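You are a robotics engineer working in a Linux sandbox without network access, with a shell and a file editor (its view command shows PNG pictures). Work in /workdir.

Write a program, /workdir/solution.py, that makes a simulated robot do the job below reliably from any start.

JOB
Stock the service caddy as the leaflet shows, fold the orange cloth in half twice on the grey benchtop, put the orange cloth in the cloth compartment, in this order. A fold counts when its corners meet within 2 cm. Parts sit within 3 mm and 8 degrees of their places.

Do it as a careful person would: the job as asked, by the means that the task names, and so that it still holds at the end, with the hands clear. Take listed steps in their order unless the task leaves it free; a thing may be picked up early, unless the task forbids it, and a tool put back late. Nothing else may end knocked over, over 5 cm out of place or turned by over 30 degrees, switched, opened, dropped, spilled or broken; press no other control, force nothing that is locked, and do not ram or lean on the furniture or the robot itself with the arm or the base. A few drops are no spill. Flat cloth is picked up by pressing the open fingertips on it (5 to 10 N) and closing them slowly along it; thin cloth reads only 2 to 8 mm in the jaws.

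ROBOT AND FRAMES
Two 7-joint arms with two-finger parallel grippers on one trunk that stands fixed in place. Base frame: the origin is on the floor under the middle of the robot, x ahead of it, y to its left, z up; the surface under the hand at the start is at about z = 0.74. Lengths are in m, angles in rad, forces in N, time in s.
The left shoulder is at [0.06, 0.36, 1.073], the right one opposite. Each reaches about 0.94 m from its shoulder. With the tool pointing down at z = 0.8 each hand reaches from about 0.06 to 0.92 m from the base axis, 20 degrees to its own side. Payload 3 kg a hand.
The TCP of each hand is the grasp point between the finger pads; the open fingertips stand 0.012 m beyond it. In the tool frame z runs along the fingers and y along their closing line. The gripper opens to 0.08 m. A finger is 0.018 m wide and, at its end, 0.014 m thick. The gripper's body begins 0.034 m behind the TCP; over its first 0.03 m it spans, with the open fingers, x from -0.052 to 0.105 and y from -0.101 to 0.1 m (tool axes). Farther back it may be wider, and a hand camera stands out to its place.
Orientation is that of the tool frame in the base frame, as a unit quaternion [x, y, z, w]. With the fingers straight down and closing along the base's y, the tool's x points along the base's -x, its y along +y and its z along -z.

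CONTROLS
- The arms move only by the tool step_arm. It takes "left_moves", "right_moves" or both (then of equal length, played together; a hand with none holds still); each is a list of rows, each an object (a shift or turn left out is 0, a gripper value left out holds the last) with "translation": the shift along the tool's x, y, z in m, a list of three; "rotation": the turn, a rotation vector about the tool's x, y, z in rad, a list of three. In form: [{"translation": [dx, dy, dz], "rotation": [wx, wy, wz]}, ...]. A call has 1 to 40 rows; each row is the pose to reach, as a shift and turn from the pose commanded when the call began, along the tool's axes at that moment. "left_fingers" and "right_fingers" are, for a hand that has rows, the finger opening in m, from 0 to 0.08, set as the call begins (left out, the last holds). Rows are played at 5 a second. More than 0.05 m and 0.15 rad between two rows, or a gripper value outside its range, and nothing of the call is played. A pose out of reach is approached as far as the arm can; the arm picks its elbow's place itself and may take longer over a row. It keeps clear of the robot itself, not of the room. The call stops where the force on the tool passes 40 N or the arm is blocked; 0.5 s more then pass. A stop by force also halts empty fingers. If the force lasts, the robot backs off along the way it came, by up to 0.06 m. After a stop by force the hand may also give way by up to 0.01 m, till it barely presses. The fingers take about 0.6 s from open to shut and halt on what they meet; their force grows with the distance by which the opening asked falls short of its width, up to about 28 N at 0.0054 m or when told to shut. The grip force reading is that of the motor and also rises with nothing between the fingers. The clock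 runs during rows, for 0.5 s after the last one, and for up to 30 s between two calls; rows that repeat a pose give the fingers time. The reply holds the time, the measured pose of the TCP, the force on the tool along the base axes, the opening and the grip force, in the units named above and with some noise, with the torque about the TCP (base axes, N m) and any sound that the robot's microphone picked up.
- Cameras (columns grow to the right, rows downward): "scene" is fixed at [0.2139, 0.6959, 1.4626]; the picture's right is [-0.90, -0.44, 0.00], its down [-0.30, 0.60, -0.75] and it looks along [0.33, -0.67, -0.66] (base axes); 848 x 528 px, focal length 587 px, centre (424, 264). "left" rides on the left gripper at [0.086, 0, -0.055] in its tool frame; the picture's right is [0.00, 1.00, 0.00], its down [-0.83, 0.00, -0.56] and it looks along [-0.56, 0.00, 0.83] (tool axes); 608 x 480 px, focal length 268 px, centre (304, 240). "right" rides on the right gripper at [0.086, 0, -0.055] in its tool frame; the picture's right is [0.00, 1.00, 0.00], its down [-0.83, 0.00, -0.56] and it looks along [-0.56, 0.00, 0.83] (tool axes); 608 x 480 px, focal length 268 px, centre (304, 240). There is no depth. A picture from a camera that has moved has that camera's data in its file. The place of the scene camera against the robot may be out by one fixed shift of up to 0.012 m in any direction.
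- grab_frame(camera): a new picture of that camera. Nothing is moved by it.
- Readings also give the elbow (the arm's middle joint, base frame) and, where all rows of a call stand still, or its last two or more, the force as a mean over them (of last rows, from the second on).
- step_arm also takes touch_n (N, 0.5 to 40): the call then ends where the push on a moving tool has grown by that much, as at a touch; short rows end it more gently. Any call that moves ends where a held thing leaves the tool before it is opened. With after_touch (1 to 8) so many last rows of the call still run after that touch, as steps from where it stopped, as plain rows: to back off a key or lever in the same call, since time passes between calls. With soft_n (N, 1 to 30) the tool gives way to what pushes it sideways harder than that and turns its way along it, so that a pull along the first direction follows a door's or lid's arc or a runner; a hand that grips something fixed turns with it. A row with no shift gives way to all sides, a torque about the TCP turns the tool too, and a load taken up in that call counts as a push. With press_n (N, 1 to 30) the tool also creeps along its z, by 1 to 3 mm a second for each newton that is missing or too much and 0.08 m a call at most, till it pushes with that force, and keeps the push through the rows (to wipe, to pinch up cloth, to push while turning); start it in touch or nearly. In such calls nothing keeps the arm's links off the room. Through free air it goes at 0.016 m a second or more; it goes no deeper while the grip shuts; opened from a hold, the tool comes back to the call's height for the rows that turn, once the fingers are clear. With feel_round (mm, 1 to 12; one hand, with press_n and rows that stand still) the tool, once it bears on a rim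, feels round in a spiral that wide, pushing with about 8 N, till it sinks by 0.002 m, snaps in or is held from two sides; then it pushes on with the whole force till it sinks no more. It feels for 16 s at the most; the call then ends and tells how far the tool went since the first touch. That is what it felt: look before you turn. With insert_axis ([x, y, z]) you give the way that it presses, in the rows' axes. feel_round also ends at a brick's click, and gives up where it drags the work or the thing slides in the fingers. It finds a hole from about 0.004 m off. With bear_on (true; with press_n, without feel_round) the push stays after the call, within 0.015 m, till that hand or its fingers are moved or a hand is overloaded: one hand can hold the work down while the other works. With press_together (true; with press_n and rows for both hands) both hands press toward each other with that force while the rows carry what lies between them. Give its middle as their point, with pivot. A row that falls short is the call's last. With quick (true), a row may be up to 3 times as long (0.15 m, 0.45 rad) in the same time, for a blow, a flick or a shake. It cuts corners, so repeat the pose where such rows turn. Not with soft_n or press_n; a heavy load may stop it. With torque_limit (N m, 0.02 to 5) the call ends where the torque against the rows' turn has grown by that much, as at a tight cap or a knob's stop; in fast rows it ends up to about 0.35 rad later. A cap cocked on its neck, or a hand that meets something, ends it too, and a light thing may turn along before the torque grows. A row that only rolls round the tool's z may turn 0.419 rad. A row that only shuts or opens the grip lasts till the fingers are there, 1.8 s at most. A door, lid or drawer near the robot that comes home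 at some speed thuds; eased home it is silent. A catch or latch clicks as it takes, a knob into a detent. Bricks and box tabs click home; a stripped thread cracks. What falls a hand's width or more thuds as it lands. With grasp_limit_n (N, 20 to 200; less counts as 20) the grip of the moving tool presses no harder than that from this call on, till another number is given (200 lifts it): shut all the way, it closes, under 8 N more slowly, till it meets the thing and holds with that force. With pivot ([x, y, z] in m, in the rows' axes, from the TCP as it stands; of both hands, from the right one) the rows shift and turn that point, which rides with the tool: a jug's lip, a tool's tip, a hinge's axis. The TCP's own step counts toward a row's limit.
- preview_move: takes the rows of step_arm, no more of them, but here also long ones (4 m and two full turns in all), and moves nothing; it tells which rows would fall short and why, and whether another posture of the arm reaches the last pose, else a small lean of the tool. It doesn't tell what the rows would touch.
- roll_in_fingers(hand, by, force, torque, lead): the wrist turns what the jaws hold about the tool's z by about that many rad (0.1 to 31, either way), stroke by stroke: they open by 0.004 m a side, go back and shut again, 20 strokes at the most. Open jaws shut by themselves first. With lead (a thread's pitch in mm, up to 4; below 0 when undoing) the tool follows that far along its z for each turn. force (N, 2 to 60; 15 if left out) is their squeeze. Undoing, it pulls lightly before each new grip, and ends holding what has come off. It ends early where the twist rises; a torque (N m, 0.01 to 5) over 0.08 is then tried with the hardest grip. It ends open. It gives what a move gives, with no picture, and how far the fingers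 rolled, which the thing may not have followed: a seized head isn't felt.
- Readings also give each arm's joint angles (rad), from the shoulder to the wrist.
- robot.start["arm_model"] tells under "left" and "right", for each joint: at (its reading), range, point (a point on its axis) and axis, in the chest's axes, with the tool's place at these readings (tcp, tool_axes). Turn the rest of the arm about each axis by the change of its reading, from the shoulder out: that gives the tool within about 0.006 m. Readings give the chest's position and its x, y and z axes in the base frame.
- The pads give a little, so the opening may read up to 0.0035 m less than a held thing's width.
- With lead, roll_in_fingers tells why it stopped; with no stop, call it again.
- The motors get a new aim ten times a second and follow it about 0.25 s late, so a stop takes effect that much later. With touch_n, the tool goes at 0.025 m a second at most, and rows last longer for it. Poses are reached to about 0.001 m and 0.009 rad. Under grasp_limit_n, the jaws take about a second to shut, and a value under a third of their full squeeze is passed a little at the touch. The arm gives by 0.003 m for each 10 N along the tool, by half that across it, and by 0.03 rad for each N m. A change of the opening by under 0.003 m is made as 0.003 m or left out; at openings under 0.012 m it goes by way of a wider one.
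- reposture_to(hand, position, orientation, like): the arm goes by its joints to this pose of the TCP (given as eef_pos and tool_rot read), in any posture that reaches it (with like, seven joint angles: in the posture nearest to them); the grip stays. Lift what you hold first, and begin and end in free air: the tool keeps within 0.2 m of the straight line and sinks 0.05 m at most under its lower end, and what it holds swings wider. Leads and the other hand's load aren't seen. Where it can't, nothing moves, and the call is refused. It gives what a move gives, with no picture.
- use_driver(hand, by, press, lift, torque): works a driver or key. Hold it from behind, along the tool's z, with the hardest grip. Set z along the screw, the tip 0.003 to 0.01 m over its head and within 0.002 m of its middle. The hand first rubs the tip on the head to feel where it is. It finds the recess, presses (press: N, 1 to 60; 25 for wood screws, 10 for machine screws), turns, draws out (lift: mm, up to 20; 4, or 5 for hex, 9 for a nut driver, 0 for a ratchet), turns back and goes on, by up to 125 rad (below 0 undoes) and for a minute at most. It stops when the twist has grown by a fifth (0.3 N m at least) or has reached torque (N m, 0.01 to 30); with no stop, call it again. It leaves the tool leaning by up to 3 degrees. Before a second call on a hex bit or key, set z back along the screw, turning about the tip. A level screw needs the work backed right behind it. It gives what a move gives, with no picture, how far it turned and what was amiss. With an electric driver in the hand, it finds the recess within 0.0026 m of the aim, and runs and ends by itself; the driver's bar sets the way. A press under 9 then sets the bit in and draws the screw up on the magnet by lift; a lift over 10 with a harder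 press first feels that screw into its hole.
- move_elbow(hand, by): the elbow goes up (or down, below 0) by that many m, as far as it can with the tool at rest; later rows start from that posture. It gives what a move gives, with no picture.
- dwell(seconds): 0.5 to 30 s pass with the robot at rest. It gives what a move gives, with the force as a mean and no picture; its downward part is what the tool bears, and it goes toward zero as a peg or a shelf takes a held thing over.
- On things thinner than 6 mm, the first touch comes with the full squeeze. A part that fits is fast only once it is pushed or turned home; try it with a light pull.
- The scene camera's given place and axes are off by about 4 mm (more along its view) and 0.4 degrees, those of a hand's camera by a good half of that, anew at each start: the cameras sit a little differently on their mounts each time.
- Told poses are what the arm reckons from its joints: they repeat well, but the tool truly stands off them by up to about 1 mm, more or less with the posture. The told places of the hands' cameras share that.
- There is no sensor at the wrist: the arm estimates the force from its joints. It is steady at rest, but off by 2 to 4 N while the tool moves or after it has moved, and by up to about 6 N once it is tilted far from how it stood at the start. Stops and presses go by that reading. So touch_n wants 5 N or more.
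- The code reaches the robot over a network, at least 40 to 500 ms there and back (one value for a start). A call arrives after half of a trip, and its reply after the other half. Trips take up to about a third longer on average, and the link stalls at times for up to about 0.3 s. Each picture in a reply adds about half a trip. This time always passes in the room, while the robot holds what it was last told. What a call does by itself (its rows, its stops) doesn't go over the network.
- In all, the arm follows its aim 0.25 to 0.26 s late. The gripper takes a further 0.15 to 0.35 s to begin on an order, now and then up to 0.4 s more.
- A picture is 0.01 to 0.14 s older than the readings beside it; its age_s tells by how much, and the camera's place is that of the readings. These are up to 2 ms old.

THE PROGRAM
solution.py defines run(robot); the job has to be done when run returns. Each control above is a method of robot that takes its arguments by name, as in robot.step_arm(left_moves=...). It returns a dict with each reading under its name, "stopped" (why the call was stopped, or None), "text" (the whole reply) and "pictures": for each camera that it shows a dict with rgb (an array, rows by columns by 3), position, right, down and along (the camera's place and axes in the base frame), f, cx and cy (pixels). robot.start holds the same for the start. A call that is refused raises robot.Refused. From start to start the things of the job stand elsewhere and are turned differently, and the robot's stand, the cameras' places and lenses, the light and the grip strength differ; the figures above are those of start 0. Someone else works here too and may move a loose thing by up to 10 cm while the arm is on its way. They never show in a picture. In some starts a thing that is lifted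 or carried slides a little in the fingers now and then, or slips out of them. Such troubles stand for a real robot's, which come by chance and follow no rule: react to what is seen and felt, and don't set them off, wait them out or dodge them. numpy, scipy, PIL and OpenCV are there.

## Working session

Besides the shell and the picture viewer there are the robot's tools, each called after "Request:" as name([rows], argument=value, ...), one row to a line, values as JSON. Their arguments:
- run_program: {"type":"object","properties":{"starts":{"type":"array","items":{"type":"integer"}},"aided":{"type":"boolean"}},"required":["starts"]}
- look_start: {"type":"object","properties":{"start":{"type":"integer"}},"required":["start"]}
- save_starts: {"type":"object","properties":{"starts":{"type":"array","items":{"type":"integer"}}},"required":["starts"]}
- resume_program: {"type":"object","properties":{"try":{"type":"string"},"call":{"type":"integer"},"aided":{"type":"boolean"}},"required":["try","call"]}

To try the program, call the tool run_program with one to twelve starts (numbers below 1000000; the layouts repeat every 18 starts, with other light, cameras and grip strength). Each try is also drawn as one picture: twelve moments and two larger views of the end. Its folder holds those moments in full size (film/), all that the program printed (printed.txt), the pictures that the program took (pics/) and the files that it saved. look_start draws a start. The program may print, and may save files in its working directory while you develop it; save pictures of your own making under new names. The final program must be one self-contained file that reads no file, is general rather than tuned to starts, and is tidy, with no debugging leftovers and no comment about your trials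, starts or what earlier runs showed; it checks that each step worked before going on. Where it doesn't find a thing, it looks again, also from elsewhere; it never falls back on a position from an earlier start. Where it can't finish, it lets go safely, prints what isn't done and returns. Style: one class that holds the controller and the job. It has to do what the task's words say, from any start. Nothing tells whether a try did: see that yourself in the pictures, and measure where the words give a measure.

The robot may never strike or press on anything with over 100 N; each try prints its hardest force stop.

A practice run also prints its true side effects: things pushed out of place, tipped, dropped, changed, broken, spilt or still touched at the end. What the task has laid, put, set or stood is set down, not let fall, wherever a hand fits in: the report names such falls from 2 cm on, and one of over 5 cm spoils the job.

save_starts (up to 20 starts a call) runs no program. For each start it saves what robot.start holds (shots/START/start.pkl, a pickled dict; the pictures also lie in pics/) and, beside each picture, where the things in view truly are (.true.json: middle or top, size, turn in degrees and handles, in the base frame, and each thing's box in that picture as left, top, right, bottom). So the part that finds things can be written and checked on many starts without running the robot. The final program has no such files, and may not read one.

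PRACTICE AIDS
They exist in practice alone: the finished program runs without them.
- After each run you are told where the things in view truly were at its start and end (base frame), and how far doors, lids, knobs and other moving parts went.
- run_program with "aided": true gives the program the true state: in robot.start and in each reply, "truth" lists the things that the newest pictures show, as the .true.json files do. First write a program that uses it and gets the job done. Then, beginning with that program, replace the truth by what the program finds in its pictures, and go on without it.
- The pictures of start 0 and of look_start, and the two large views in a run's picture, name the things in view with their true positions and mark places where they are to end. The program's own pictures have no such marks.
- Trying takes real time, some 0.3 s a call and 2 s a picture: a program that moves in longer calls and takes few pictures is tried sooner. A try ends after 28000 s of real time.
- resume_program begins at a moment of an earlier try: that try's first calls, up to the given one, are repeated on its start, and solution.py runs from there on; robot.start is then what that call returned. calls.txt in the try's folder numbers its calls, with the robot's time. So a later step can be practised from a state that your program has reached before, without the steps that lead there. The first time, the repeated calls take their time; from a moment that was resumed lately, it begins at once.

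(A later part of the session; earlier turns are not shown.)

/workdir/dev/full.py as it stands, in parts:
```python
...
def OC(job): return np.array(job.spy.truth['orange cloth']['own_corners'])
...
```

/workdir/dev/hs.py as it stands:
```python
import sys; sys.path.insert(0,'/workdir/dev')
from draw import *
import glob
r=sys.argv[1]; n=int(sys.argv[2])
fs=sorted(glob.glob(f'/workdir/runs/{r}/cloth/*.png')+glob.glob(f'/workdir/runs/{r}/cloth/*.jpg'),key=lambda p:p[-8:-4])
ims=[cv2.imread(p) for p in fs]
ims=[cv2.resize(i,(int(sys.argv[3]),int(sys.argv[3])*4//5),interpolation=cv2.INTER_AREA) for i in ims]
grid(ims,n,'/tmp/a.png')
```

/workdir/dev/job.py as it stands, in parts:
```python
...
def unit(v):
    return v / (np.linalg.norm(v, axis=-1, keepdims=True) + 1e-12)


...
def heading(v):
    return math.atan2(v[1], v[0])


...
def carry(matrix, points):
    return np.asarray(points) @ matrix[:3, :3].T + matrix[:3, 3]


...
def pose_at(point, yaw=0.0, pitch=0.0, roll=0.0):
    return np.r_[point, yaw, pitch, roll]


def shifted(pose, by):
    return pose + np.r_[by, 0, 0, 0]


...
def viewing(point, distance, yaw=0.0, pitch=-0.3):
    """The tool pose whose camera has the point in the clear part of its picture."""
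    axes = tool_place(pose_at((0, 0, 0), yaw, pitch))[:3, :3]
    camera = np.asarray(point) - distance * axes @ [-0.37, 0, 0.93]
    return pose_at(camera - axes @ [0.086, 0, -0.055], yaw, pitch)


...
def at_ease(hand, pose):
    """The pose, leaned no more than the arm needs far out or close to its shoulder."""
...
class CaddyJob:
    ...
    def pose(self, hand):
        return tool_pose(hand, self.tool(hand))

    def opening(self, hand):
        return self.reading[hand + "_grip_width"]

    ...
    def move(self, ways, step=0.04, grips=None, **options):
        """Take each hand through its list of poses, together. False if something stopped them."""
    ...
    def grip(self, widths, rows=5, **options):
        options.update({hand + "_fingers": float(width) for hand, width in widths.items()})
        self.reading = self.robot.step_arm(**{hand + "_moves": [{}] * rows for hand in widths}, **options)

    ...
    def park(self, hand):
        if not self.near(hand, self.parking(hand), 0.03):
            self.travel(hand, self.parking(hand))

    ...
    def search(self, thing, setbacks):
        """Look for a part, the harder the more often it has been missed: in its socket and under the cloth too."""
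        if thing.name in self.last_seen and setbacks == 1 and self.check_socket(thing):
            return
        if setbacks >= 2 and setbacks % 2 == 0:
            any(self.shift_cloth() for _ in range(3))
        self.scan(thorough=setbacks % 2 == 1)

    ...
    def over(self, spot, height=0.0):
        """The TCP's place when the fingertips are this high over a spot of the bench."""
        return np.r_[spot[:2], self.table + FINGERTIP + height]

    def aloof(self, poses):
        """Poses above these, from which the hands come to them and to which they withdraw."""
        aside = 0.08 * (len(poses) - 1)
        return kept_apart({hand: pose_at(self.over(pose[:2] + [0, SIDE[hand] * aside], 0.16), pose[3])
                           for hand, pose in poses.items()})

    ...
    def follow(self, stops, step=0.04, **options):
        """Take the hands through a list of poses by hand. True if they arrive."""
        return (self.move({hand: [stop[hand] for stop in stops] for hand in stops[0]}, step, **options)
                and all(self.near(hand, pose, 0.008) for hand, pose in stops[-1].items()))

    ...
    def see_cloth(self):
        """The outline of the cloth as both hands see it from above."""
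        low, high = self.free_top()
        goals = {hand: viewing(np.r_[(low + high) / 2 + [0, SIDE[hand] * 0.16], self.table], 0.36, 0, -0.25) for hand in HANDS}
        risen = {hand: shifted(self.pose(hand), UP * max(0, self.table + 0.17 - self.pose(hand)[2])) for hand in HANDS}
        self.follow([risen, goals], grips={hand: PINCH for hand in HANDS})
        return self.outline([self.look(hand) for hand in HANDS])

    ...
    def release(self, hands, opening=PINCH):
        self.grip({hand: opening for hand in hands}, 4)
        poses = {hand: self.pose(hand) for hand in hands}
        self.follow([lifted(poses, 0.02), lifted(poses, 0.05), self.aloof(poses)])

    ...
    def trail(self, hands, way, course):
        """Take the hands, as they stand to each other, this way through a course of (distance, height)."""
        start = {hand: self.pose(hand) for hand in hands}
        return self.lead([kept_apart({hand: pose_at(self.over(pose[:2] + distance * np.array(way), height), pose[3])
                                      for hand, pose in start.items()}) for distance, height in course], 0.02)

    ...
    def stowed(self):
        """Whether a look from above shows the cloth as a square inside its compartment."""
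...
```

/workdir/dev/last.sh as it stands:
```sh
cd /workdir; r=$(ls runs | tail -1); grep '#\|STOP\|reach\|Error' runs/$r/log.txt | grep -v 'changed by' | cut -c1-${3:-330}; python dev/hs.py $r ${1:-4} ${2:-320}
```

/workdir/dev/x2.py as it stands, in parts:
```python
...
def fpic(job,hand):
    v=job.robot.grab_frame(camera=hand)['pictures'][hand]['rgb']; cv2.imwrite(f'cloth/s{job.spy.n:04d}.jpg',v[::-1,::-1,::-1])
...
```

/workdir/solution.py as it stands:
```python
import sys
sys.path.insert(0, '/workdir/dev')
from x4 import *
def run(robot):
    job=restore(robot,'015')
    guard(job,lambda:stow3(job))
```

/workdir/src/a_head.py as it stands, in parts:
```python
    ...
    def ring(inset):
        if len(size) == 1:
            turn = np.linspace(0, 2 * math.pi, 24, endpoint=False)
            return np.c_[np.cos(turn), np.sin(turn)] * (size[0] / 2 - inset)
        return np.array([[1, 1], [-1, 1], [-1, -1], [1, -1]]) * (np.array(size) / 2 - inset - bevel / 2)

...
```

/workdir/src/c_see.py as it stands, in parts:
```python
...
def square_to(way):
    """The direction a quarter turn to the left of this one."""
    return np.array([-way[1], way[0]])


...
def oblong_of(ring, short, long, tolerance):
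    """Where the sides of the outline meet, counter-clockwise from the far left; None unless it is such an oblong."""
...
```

Request:
resume_program(try="034_start5", call=244, aided=true)

```text
start 5: the program ran to its end; ended at 525 s after 26 calls; force stops 0; side effects: none; picture: runs/036_start5/film.png
truly, at the start (base frame, m): white cleaner bottle middle [0.373, 0.054, 0.776], turned 152.0 degrees; black battery pack middle [0.698, 0.254, 0.769], turned 89.0 degrees; green screw tube middle [0.532, 0.179, 0.769], turned 71.0 degrees; brown oil bottle middle [0.423, 0.228, 0.77], turned -49.0 degrees; yellow grease pot middle [0.301, 0.086, 0.76], turned -54.0 degrees; purple fuse box middle [0.304, 0.007, 0.76], turned -100.0 degrees; blue servo tester middle [0.498, 0.258, 0.767], turned 123.0 degrees; red horn box middle [0.452, 0.111, 0.761], turned -155.0 degrees; orange cloth middle [0.389, -0.144, 0.761], its own corners [[0.489, -0.13, 0.741], [0.423, -0.193, 0.741], [0.333, -0.155, 0.743], [0.438, -0.104, 0.76]], 21% lying open; grey benchtop top [0.543, -0.125, 0.74], turned -90.0 degrees; cloth compartment top [0.396, -0.403, 0.744], turned -90.0 degrees; service caddy leaflet middle [0.698, 0.0, 0.873], turned -88.0 degrees; service caddy middle [0.455, -0.403, 0.752], turned -90.0 degrees
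truly, at the end (base frame, m): white cleaner bottle middle [0.583, -0.333, 0.78], turned -149.0 degrees; black battery pack middle [0.583, -0.379, 0.773], turned 90.0 degrees; green screw tube middle [0.583, -0.427, 0.773], turned 132.0 degrees; brown oil bottle middle [0.583, -0.474, 0.774], turned 6.0 degrees; yellow grease pot middle [0.521, -0.333, 0.764], turned -46.0 degrees; purple fuse box middle [0.521, -0.379, 0.764], turned -90.0 degrees; blue servo tester middle [0.522, -0.427, 0.771], turned 90.0 degrees; red horn box middle [0.521, -0.474, 0.765], turned -90.0 degrees; orange cloth middle [0.398, -0.412, 0.754], its own corners [[0.465, -0.475, 0.751], [0.446, -0.471, 0.752], [0.451, -0.417, 0.745], [0.474, -0.474, 0.745]], 24% lying open; grey benchtop top [0.543, -0.125, 0.74], turned -90.0 degrees; cloth compartment top [0.396, -0.403, 0.744], turned -90.0 degrees; service caddy middle [0.455, -0.403, 0.752], turned -90.0 degrees; white basket middle [0.465, -0.78, 0.78], turned 0.0 degrees
OK 104
```

```bash
cd /workdir; sh dev/last.sh 4 360 300; grep press_n runs/036_start5/log.txt | cut -c1-90
```

```text
   3  483.5 # before [[4,5,0],[-9,4,6],[9,10,16]] d19/21
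  14  502.6 # w 0.0108 0.7545 0.7547 None [[3,5,0],[-10,4,5],[7,9,16]] d18/21
  17  506.5 # hung [[8,-14,1],[8,-28,10],[-7,-29,17]] d30/34
  21  516.3 # down [[-22,55,1],[-8,0,7],[-27,4,9]] d59/59
  26  524.0 # END True [[-23,57,0],[-9,-1,6],[-28,3,7]] d61/61 [[-0.073, 0.047], [-0.077, -0.076], [0.078, -0.072], [0.053, 0.061]] 0.777
   7  493.5   . 3r r[0.4303, 0.1522, 0.7545] w0.0398 F[1.2, -2.1, 3.9] {'press_n': 6, 'rig
   9  494.8   . 2r r[0.4302, 0.1488, 0.7549] w0.0338 F[2.0, 2.7, 3.3] {'press_n': 6, 'righ
  10  496.4   . 2r r[0.4297, 0.1456, 0.7544] w0.0278 F[1.3, -0.1, 6.9] {'press_n': 6, 'rig
  11  498.0   . 2r r[0.4298, 0.1435, 0.7545] w0.0221 F[1.6, 0.3, 8.8] {'press_n': 6, 'righ
  12  499.8   . 2r r[0.4294, 0.1393, 0.7544] w0.0145 F[1.3, -1.0, 6.5] {'press_n': 6, 'rig
  13  501.4   . 2r r[0.4304, 0.1349, 0.7547] w0.0108 F[2.1, 1.1, 5.3] {'press_n': 6, 'righ
```

View /tmp/a.png

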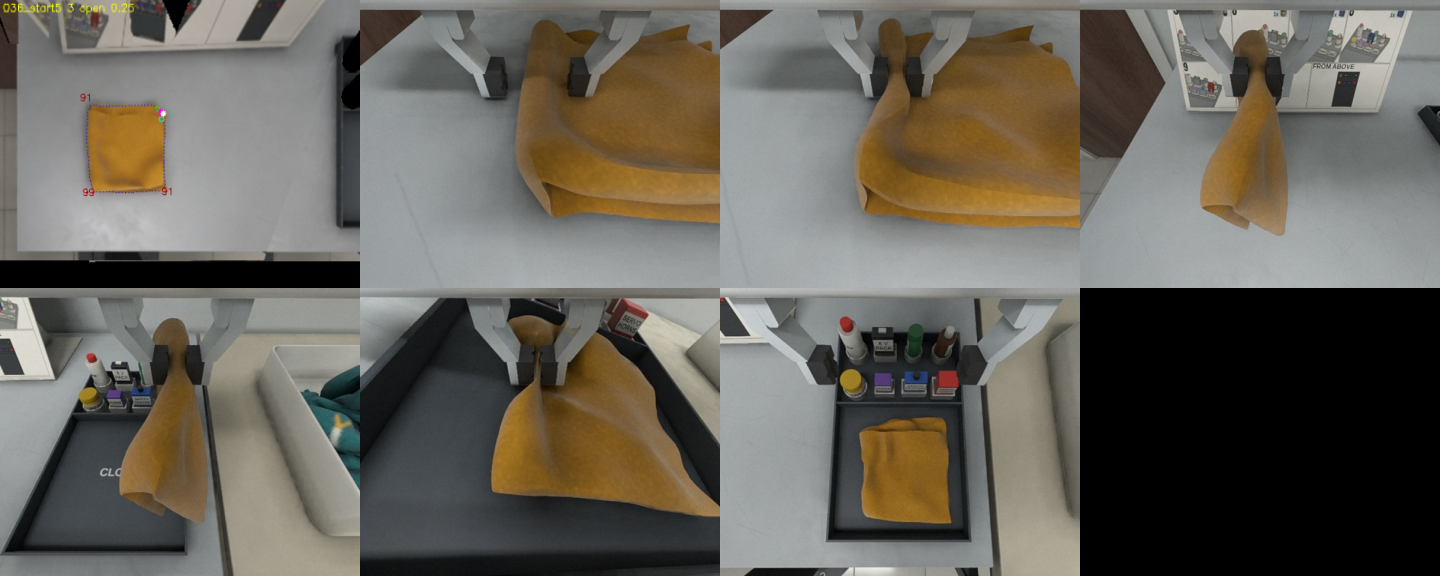

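```bash
cd /workdir; cat >> dev/x4.py <<'E'
def stow4(job,op=.04,inner=.03,press=6,share=.4,lay=(),relop=.03,dw=.007,top=.16):
    hand='right'; ring=job.see_cloth(); c=oblong_of(ring,.1415,.1415,.03); middle=c.mean(0)
    job.log('# before',rel2(job)); way=square_to(unit(c[1]-c[0])); edge=c[0]+share*(c[1]-c[0]); edge=ring[np.argmin(np.linalg.norm(ring-edge,axis=1))]
    yaw=heading(c[0]-c[1]); pose=pose_at(job.over(edge+(inner-op/2)*way),yaw); job.park('left')
    job.follow([job.aloof({hand:pose}),{hand:shifted(pose,UP*.03)}],grips={hand:op})
    job.move({hand:[shifted(pose,UP*.004)]},.005,touch_n=10); job.grip({hand:op},3,press_n=press); z=job.pose(hand)[2]
    for w in list(np.arange(op-dw,.0115,-dw))+[0]:
        p=pose.copy(); p[:3]=np.r_[edge+(inner-max(w,.008)/2)*way,job.pose(hand)[2]]
        job.move({hand:[p,p]},grips={hand:w},press_n=press)
    job.log('# w',job.opening(hand),z,job.pose(hand)[2],job.reading['stopped'],rel2(job))
    spot=job.pose(hand)[:2]
    goal=carry(job.caddy,np.r_[COMPARTMENT_MIDDLE,0])[:2]+[.07-share*.14,0]
    rise=[pose_at(job.over(spot+k*way,h),yaw) for k,h in ((0,.015),(.02,.05),(.06,.1),(.09,.135),(.1,top),(.1,top))]
    descent=[pose_at(job.over(goal+[0,b],h),0,0,r) for b,h,r in lay]
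    job.follow([{hand:at_ease(hand,p)} for p in rise],.02); job.log('# hung',rel2(job),(OC(job)-job.pose(hand)[:3]).round(3).tolist())
    for part in (descent[:2],descent[2:4],descent[4:]):
        job.follow([{hand:at_ease(hand,p)} for p in part],.02); fpic(job,hand); job.log('#',rel2(job))
    job.release([hand],relop); r=job.stowed(); fpic(job,hand); T=job.spy.truth['orange cloth']
    job.log('# END',r,rel2(job),(carry(np.linalg.inv(job.caddy),np.array(T['corners']))[:,:2]-COMPARTMENT_MIDDLE).round(3).tolist(),T['top_z'])
E
sed -i 's/stow3(job)/stow4(job,lay=((.39,.145,0),(.24,.1,.1),(.15,.07,.2),(.03,.055,.3),(-.03,.04,.3),(-.052,.02,.3),(-.05,.012,.25)))/' solution.py
```

```text
(no output)
```

Request:
resume_program(try="034_start5", call=244, aided=true)

```text
start 5: the program ran to its end; ended at 520 s after 24 calls; force stops 0; side effects: none; picture: runs/037_start5/film.png
truly, at the start (base frame, m): white cleaner bottle middle [0.373, 0.054, 0.776], turned 152.0 degrees; black battery pack middle [0.698, 0.254, 0.769], turned 89.0 degrees; green screw tube middle [0.532, 0.179, 0.769], turned 71.0 degrees; brown oil bottle middle [0.423, 0.228, 0.77], turned -49.0 degrees; yellow grease pot middle [0.301, 0.086, 0.76], turned -54.0 degrees; purple fuse box middle [0.304, 0.007, 0.76], turned -100.0 degrees; blue servo tester middle [0.498, 0.258, 0.767], turned 123.0 degrees; red horn box middle [0.452, 0.111, 0.761], turned -155.0 degrees; orange cloth middle [0.389, -0.144, 0.761], its own corners [[0.489, -0.13, 0.741], [0.423, -0.193, 0.741], [0.333, -0.155, 0.743], [0.438, -0.104, 0.76]], 21% lying open; grey benchtop top [0.543, -0.125, 0.74], turned -90.0 degrees; cloth compartment top [0.396, -0.403, 0.744], turned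 -90.0 degrees; service caddy leaflet middle [0.698, 0.0, 0.873], turned -88.0 degrees; service caddy middle [0.455, -0.403, 0.752], turned -90.0 degrees
truly, at the end (base frame, m): white cleaner bottle middle [0.583, -0.333, 0.78], turned -149.0 degrees; black battery pack middle [0.583, -0.379, 0.773], turned 90.0 degrees; green screw tube middle [0.583, -0.427, 0.773], turned 132.0 degrees; brown oil bottle middle [0.583, -0.474, 0.774], turned 6.0 degrees; yellow grease pot middle [0.521, -0.333, 0.764], turned -46.0 degrees; purple fuse box middle [0.521, -0.379, 0.764], turned -90.0 degrees; blue servo tester middle [0.522, -0.427, 0.771], turned 90.0 degrees; red horn box middle [0.521, -0.474, 0.765], turned -90.0 degrees; orange cloth middle [0.397, -0.399, 0.749], its own corners [[0.474, -0.341, 0.745], [0.449, -0.341, 0.744], [0.467, -0.329, 0.757], [0.467, -0.33, 0.755]], 26% lying open; grey benchtop top [0.543, -0.125, 0.74], turned -90.0 degrees; cloth compartment top [0.396, -0.403, 0.744], turned -90.0 degrees; service caddy middle [0.455, -0.403, 0.752], turned -90.0 degrees; teal t-shirt middle [0.455, -0.771, 0.779], its own corners (two of the hem, then the upper outer ends) [[0.451, -0.852, 0.746], [0.433, -0.776, 0.745], [0.554, -0.754, 0.745], [0.382, -0.832, 0.747]], the middle of its top edge [0.508, -0.679, 0.746], 17% lying open; white basket middle [0.465, -0.78, 0.78], turned 0.0 degrees
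OK 124
```

```bash
cd /workdir; sh dev/last.sh 5 340 300
```

```text
   3  483.5 # before [[4,5,0],[-9,4,6],[9,10,16]] d19/21
  11  499.2   . 2r r[0.4452, 0.1398, 0.757] w0.0046 F[1.3, 0.9, 3.4] {'press_n': 6, 'right_fingers': 0.012} STOP the held thing left the tool; the commanded  
  12  500.8 # w 0.0028 0.7545 0.755 None [[3,7,0],[-8,7,5],[7,11,16]] d16/21
  13  504.2 # hung [[-12,18,2],[8,-13,11],[-10,-19,19]] d37/41 [[0.05, -0.001, -0.13], [0.032, -0.007, -0.122], [0.03, 0.03, -0.139], [0.042, 0.012, -0.141]]
  15  507.3 # [[-19,-17,8],[-6,23,10],[-4,17,11]] d42/42
  17  510.6 # [[-21,0,3],[-4,23,11],[-3,20,11]] d29/30
  19  512.8 # [[25,0,1],[18,11,11],[18,11,13]] d25/25
  24  519.3 # END True [[25,0,1],[18,11,11],[18,12,13]] d25/25 [[-0.066, -0.057], [0.07, -0.071], [0.071, 0.073], [-0.068, 0.087]] 0.78
```

View /tmp/a.png

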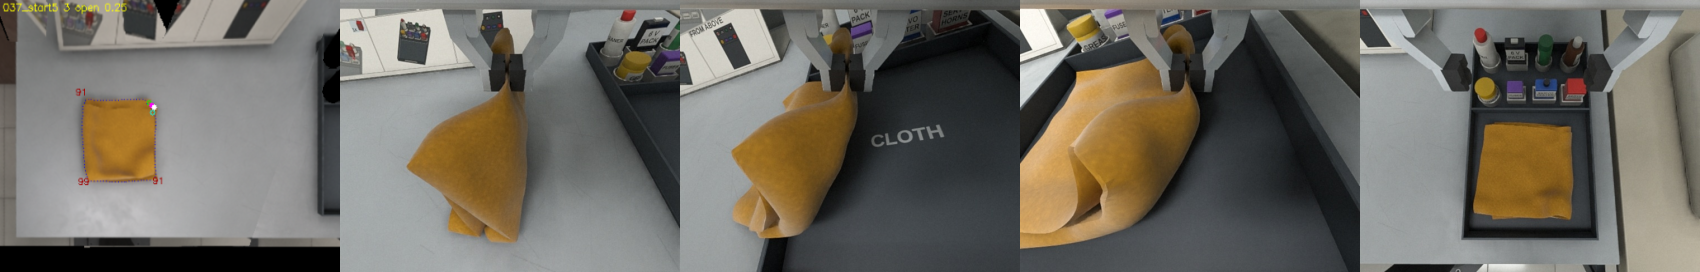

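```bash
cd /workdir
cat >> dev/x4.py <<'E'
def ear_test(job):
    def oc(tag): fpic(job,'left'); job.log('#',tag,OC(job).tolist())
    oc('half'); job.robot.dwell(seconds=6); oc('6s')
    job.trail(HANDS,(-1,0),((.02,.08),(.03,.03),(.035,.006))); job.release(HANDS); job.see_cloth(); job.log('# laid',OC(job).tolist())
    c=OC(job)[1]; hand='left'
    job.follow([{hand:viewing(c,.15,-math.pi/2,0)}]); oc('view')
    p=pose_at(job.over(c[:2]+[-.035,-.025]),0)
    job.follow([{hand:shifted(p,UP*.05)},{hand:shifted(p,UP*.006)},{hand:shifted(p,[.06,0,.005])},{hand:shifted(p,[.06,0,.06])}],.01,grips={hand:0})
    job.follow([{hand:viewing(c,.15,-math.pi/2,0)}]); oc('stroked')
E
sed -i 's/stow4(job,.*))))/ear_test(job))/' solution.py; cat solution.py; sed -n '214,219p' runs/031_start5/calls.txt
```

```text
import sys
sys.path.insert(0, '/workdir/dev')
from x4 import *
def run(robot):
    job=restore(robot,'015')
    guard(job,lambda:ear_test(job))
214 430.9 s step_arm
215 437.8 s step_arm
216 441.5 s step_arm
217 441.6 s grab_frame
218 441.9 s grab_frame
219 442.1 s grab_frame
```

Request:
resume_program(try="031_start5", call=217, aided=true)

```text
start 5: the program ran to its end; ended at 474 s after 14 calls; force stops 1, the hardest at 47 N; side effects: none; picture: runs/038_start5/film.png
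truly, at the start (base frame, m): white cleaner bottle middle [0.373, 0.054, 0.776], turned 152.0 degrees; black battery pack middle [0.698, 0.254, 0.769], turned 89.0 degrees; green screw tube middle [0.532, 0.179, 0.769], turned 71.0 degrees; brown oil bottle middle [0.423, 0.228, 0.77], turned -49.0 degrees; yellow grease pot middle [0.301, 0.086, 0.76], turned -54.0 degrees; purple fuse box middle [0.304, 0.007, 0.76], turned -100.0 degrees; blue servo tester middle [0.498, 0.258, 0.767], turned 123.0 degrees; red horn box middle [0.452, 0.111, 0.761], turned -155.0 degrees; orange cloth middle [0.389, -0.144, 0.761], its own corners [[0.489, -0.13, 0.741], [0.423, -0.193, 0.741], [0.333, -0.155, 0.743], [0.438, -0.104, 0.76]], 21% lying open; grey benchtop top [0.543, -0.125, 0.74], turned -90.0 degrees; cloth compartment top [0.396, -0.403, 0.744], turned -90.0 degrees; service caddy leaflet middle [0.698, 0.0, 0.873], turned -88.0 degrees; service caddy middle [0.455, -0.403, 0.752], turned -90.0 degrees
truly, at the end (base frame, m): white cleaner bottle middle [0.583, -0.333, 0.78], turned -149.0 degrees; black battery pack middle [0.583, -0.379, 0.773], turned 90.0 degrees; green screw tube middle [0.583, -0.427, 0.773], turned 132.0 degrees; brown oil bottle middle [0.583, -0.474, 0.774], turned 6.0 degrees; yellow grease pot middle [0.521, -0.333, 0.764], turned -46.0 degrees; purple fuse box middle [0.521, -0.379, 0.764], turned -90.0 degrees; blue servo tester middle [0.522, -0.427, 0.771], turned 90.0 degrees; red horn box middle [0.521, -0.474, 0.765], turned -90.0 degrees; orange cloth middle [0.354, 0.165, 0.742], its own corners [[0.309, 0.313, 0.74], [0.488, 0.283, 0.756], [0.465, 0.008, 0.741], [0.299, 0.047, 0.742]], 77% lying open; grey benchtop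 top [0.543, -0.125, 0.74], turned -90.0 degrees; cloth compartment top [0.396, -0.403, 0.744], turned -90.0 degrees; service caddy leaflet middle [0.698, 0.0, 0.873], turned -88.0 degrees; service caddy middle [0.455, -0.403, 0.752], turned -90.0 degrees
OK 57
```

```bash
cd /workdir; sh dev/last.sh 5 340 300
```

```text
   1  441.6 # half [[0.326, 0.314, 0.891], [0.484, 0.304, 0.755], [0.487, 0.028, 0.741], [0.334, 0.047, 0.893]]
   3  448.6 # 6s [[0.326, 0.314, 0.891], [0.484, 0.304, 0.755], [0.487, 0.028, 0.741], [0.334, 0.047, 0.893]]
   5  452.7   . 4r l[0.2961, 0.2944, 0.7665] w0.0361 F[3.8, -0.1, 1.2] r[0.2965, 0.0584, 0.7582] w0.0398 F[2.0, -0.6, 1.7] {'left_fingers': 0.04, 'right_fingers': 0.04} STOP passed its limit at 47 N (the readings are f 
   9  459.3 # laid [[0.309, 0.313, 0.74], [0.488, 0.283, 0.756], [0.465, 0.008, 0.741], [0.299, 0.047, 0.742]]
  11  463.3 # view [[0.309, 0.313, 0.74], [0.488, 0.283, 0.756], [0.465, 0.008, 0.741], [0.299, 0.047, 0.742]]
  14  473.6 # stroked [[0.309, 0.313, 0.74], [0.488, 0.283, 0.756], [0.465, 0.008, 0.741], [0.299, 0.047, 0.742]]
```

View /tmp/a.png

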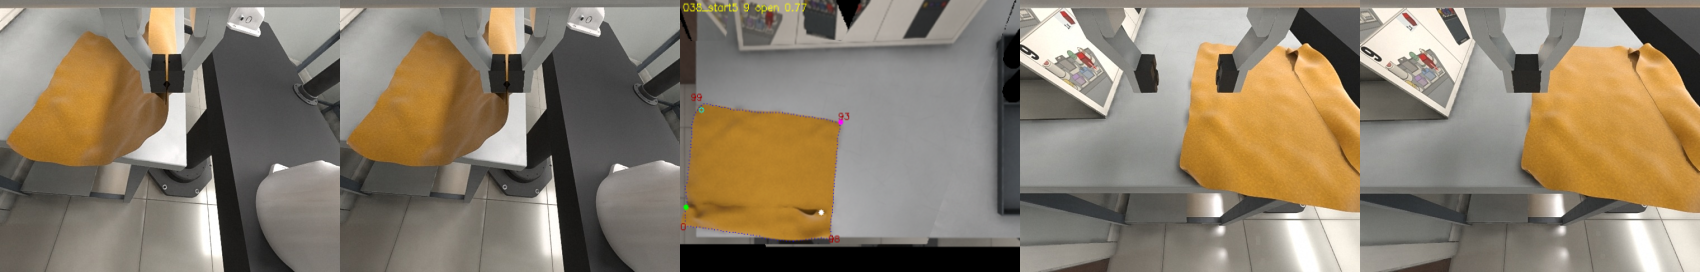

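```bash
cd /workdir; python - <<'E'
import cv2,numpy as np,glob
fs=sorted(glob.glob('runs/038_start5/cloth/*.jpg'))
a=cv2.imread(fs[0])[215:315,0:130]; b=cv2.imread(fs[2])[240:340,250:380]
o=np.hstack([cv2.resize(i,None,fx=5,fy=5,interpolation=cv2.INTER_CUBIC) for i in (a,b)])
cv2.imwrite('/tmp/a.png',o)
E
```

```text
(no output)
```

View /tmp/a.png

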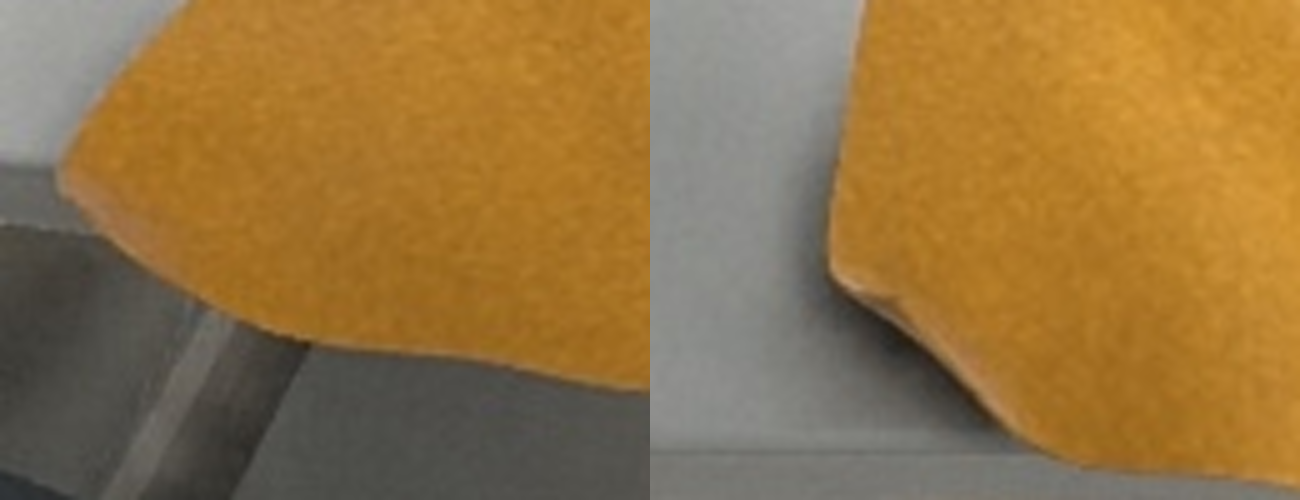

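```bash
cd /workdir; python - <<'E'
import glob,re,numpy as np
Z=[]
for f in glob.glob('runs/0[123]*/log.txt'):
    for l in open(f):
        m=re.search(r' TRUE (\[\[.*\]\]) (\S+)',l)
        if m and float(m.group(2))>.45: Z.append(np.array(eval(m.group(1)))[:,2])
Z=np.array(Z)-.74; print(len(Z))
for i in range(4): print(i,np.histogram(Z[:,i],[-1,0,.0035,.007,.011,.0135,.0175,.025,1])[0])
E
python - <<'E'
s=open('/workdir/dev/x4.py').read()
s+='''
def ear_test2(job):
    hand='left'; job.see_cloth(); c=OC(job)[1]; u=unit(np.array([1,.8]))
    def oc(tag): job.follow([{hand:viewing(c,.15,-math.pi/2,0)}]); fpic(job,'left'); job.log('#',tag,OC(job).tolist())
    for h,d in ((.009,.008),(.005,.02)):
        p=pose_at(job.over(c[:2]-.03*u),-.9+0*heading(u))
        job.follow([{hand:shifted(p,UP*.05)},{hand:shifted(p,UP*h)},{hand:shifted(p,np.r_[(.016+d)*u,h])},{hand:shifted(p,np.r_[(.016+d)*u,.06])}],.01,grips={hand:0})
        oc('stroked %g'%h)
'''
open('/workdir/dev/x4.py','w').write(s)
E
sed -i 's/ear_test(/ear_test2(/' solution.py; tail -1 runs/038_start5/calls.txt
```

```text
145
0 [ 6 72 16 13 11 16  6  5]
1 [ 1 53 11  4 14 41  8 13]
2 [  0 111  12  13   3   5   1   0]
3 [ 1 97 22  8  4  3  2  8]
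231 473.8 s grab_frame
```

Request:
resume_program(try="038_start5", call=231, aided=true)

```text
start 5: the program ran to its end; ended at 496 s after 9 calls; force stops 1, the hardest at 47 N; side effects: none; picture: runs/039_start5/film.png
truly, at the start (base frame, m): white cleaner bottle middle [0.373, 0.054, 0.776], turned 152.0 degrees; black battery pack middle [0.698, 0.254, 0.769], turned 89.0 degrees; green screw tube middle [0.532, 0.179, 0.769], turned 71.0 degrees; brown oil bottle middle [0.423, 0.228, 0.77], turned -49.0 degrees; yellow grease pot middle [0.301, 0.086, 0.76], turned -54.0 degrees; purple fuse box middle [0.304, 0.007, 0.76], turned -100.0 degrees; blue servo tester middle [0.498, 0.258, 0.767], turned 123.0 degrees; red horn box middle [0.452, 0.111, 0.761], turned -155.0 degrees; orange cloth middle [0.389, -0.144, 0.761], its own corners [[0.489, -0.13, 0.741], [0.423, -0.193, 0.741], [0.333, -0.155, 0.743], [0.438, -0.104, 0.76]], 21% lying open; grey benchtop top [0.543, -0.125, 0.74], turned -90.0 degrees; cloth compartment top [0.396, -0.403, 0.744], turned -90.0 degrees; service caddy leaflet middle [0.698, 0.0, 0.873], turned -88.0 degrees; service caddy middle [0.455, -0.403, 0.752], turned -90.0 degrees
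truly, at the end (base frame, m): white cleaner bottle middle [0.583, -0.333, 0.78], turned -149.0 degrees; black battery pack middle [0.583, -0.379, 0.773], turned 90.0 degrees; green screw tube middle [0.583, -0.427, 0.773], turned 132.0 degrees; brown oil bottle middle [0.583, -0.474, 0.774], turned 6.0 degrees; yellow grease pot middle [0.521, -0.333, 0.764], turned -46.0 degrees; purple fuse box middle [0.521, -0.379, 0.764], turned -90.0 degrees; blue servo tester middle [0.522, -0.427, 0.771], turned 90.0 degrees; red horn box middle [0.521, -0.474, 0.765], turned -90.0 degrees; orange cloth middle [0.354, 0.165, 0.742], its own corners [[0.309, 0.313, 0.74], [0.494, 0.286, 0.754], [0.465, 0.008, 0.741], [0.299, 0.047, 0.742]], 77% lying open; grey benchtop top [0.543, -0.125, 0.74], turned -90.0 degrees; cloth compartment top [0.396, -0.403, 0.744], turned -90.0 degrees; service caddy leaflet middle [0.698, 0.0, 0.873], turned -88.0 degrees; service caddy middle [0.455, -0.403, 0.752], turned -90.0 degrees
OK 16
```

```bash
cd /workdir; sh dev/last.sh 3 400 300
```

```text
   6  488.4 # stroked 0.009 [[0.309, 0.313, 0.74], [0.49, 0.284, 0.756], [0.465, 0.008, 0.741], [0.299, 0.047, 0.742]]
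   9  495.4 # stroked 0.005 [[0.309, 0.313, 0.74], [0.494, 0.286, 0.754], [0.465, 0.008, 0.741], [0.299, 0.047, 0.742]]
```

```bash
cd /workdir; python - <<'E'
s=open('/workdir/dev/x4.py').read()
s+='''
def ear_test3(job):
    hand='left'; job.see_cloth(); c=OC(job)[1]; u=unit(np.array([1,.8]))
    def oc(tag): job.follow([{hand:viewing(c,.15,-math.pi/2,0)}]); fpic(job,'left'); job.log('#',tag,OC(job).tolist())
    for n in (3,25):
        p=pose_at(job.over(c[:2]-.03*u),-.9)
        job.follow([{hand:shifted(p,UP*.05)},{hand:shifted(p,UP*.005)},{hand:shifted(p,np.r_[.027*u,.005])}],.01,grips={hand:0})
        job.grip({hand:0},n,press_n=7); fpic(job,hand); job.log('# pressed',job.pose(hand),OC(job)[1])
        job.follow([{hand:shifted(job.pose(hand),UP*.05)}],.01)
        oc('after %g'%n)
    job.robot.dwell(seconds=15); oc('15s')
'''
open('/workdir/dev/x4.py','w').write(s)
E
sed -i 's/ear_test2(/ear_test3(/' solution.py
```

```text
(no output)
```

Request:
resume_program(try="038_start5", call=231, aided=true)

```text
start 5: the program ran to its end; ended at 521 s after 18 calls; force stops 0; side effects: none; picture: runs/040_start5/film.png
truly, at the start (base frame, m): white cleaner bottle middle [0.373, 0.054, 0.776], turned 152.0 degrees; black battery pack middle [0.698, 0.254, 0.769], turned 89.0 degrees; green screw tube middle [0.532, 0.179, 0.769], turned 71.0 degrees; brown oil bottle middle [0.423, 0.228, 0.77], turned -49.0 degrees; yellow grease pot middle [0.301, 0.086, 0.76], turned -54.0 degrees; purple fuse box middle [0.304, 0.007, 0.76], turned -100.0 degrees; blue servo tester middle [0.498, 0.258, 0.767], turned 123.0 degrees; red horn box middle [0.452, 0.111, 0.761], turned -155.0 degrees; orange cloth middle [0.389, -0.144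, 0.761], its own corners [[0.489, -0.13, 0.741], [0.423, -0.193, 0.741], [0.333, -0.155, 0.743], [0.438, -0.104, 0.76]], 21% lying open; grey benchtop top [0.543, -0.125, 0.74], turned -90.0 degrees; cloth compartment top [0.396, -0.403, 0.744], turned -90.0 degrees; service caddy leaflet middle [0.698, 0.0, 0.873], turned -88.0 degrees; service caddy middle [0.455, -0.403, 0.752], turned -90.0 degrees
truly, at the end (base frame, m): white cleaner bottle middle [0.583, -0.333, 0.78], turned -149.0 degrees; black battery pack middle [0.583, -0.379, 0.773], turned 90.0 degrees; green screw tube middle [0.583, -0.427, 0.773], turned 132.0 degrees; brown oil bottle middle [0.583, -0.474, 0.774], turned 6.0 degrees; yellow grease pot middle [0.521, -0.333, 0.764], turned -46.0 degrees; purple fuse box middle [0.521, -0.379, 0.764], turned -90.0 degrees; blue servo tester middle [0.522, -0.427, 0.771], turned 90.0 degrees; red horn box middle [0.521, -0.474, 0.765], turned -90.0 degrees; orange cloth middle [0.354, 0.165, 0.742], its own corners [[0.309, 0.313, 0.74], [0.495, 0.287, 0.753], [0.465, 0.008, 0.741], [0.299, 0.047, 0.742]], 77% lying open; grey benchtop top [0.543, -0.125, 0.74], turned -90.0 degrees; cloth compartment top [0.396, -0.403, 0.744], turned -90.0 degrees; service caddy leaflet middle [0.698, 0.0, 0.873], turned -88.0 degrees; service caddy middle [0.455, -0.403, 0.752], turned -90.0 degrees
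OK 39
```

```bash
cd /workdir; sh dev/last.sh 3 400 300
```

```text
   6  486.6 # pressed [ 0.4855  0.2811  0.7538 -0.9023 -0.0018 -0.0009] [0.499 0.291 0.74 ]
   9  490.5 # after 3 [[0.309, 0.313, 0.74], [0.494, 0.287, 0.753], [0.465, 0.008, 0.741], [0.299, 0.047, 0.742]]
  12  499.8 # pressed [ 0.4853  0.2818  0.7536 -0.8978 -0.0009  0.0018] [0.498 0.291 0.74 ]
  15  503.8 # after 25 [[0.309, 0.313, 0.74], [0.495, 0.287, 0.753], [0.465, 0.008, 0.741], [0.299, 0.047, 0.742]]
  18  520.5 # 15s [[0.309, 0.313, 0.74], [0.495, 0.287, 0.753], [0.465, 0.008, 0.741], [0.299, 0.047, 0.742]]
```

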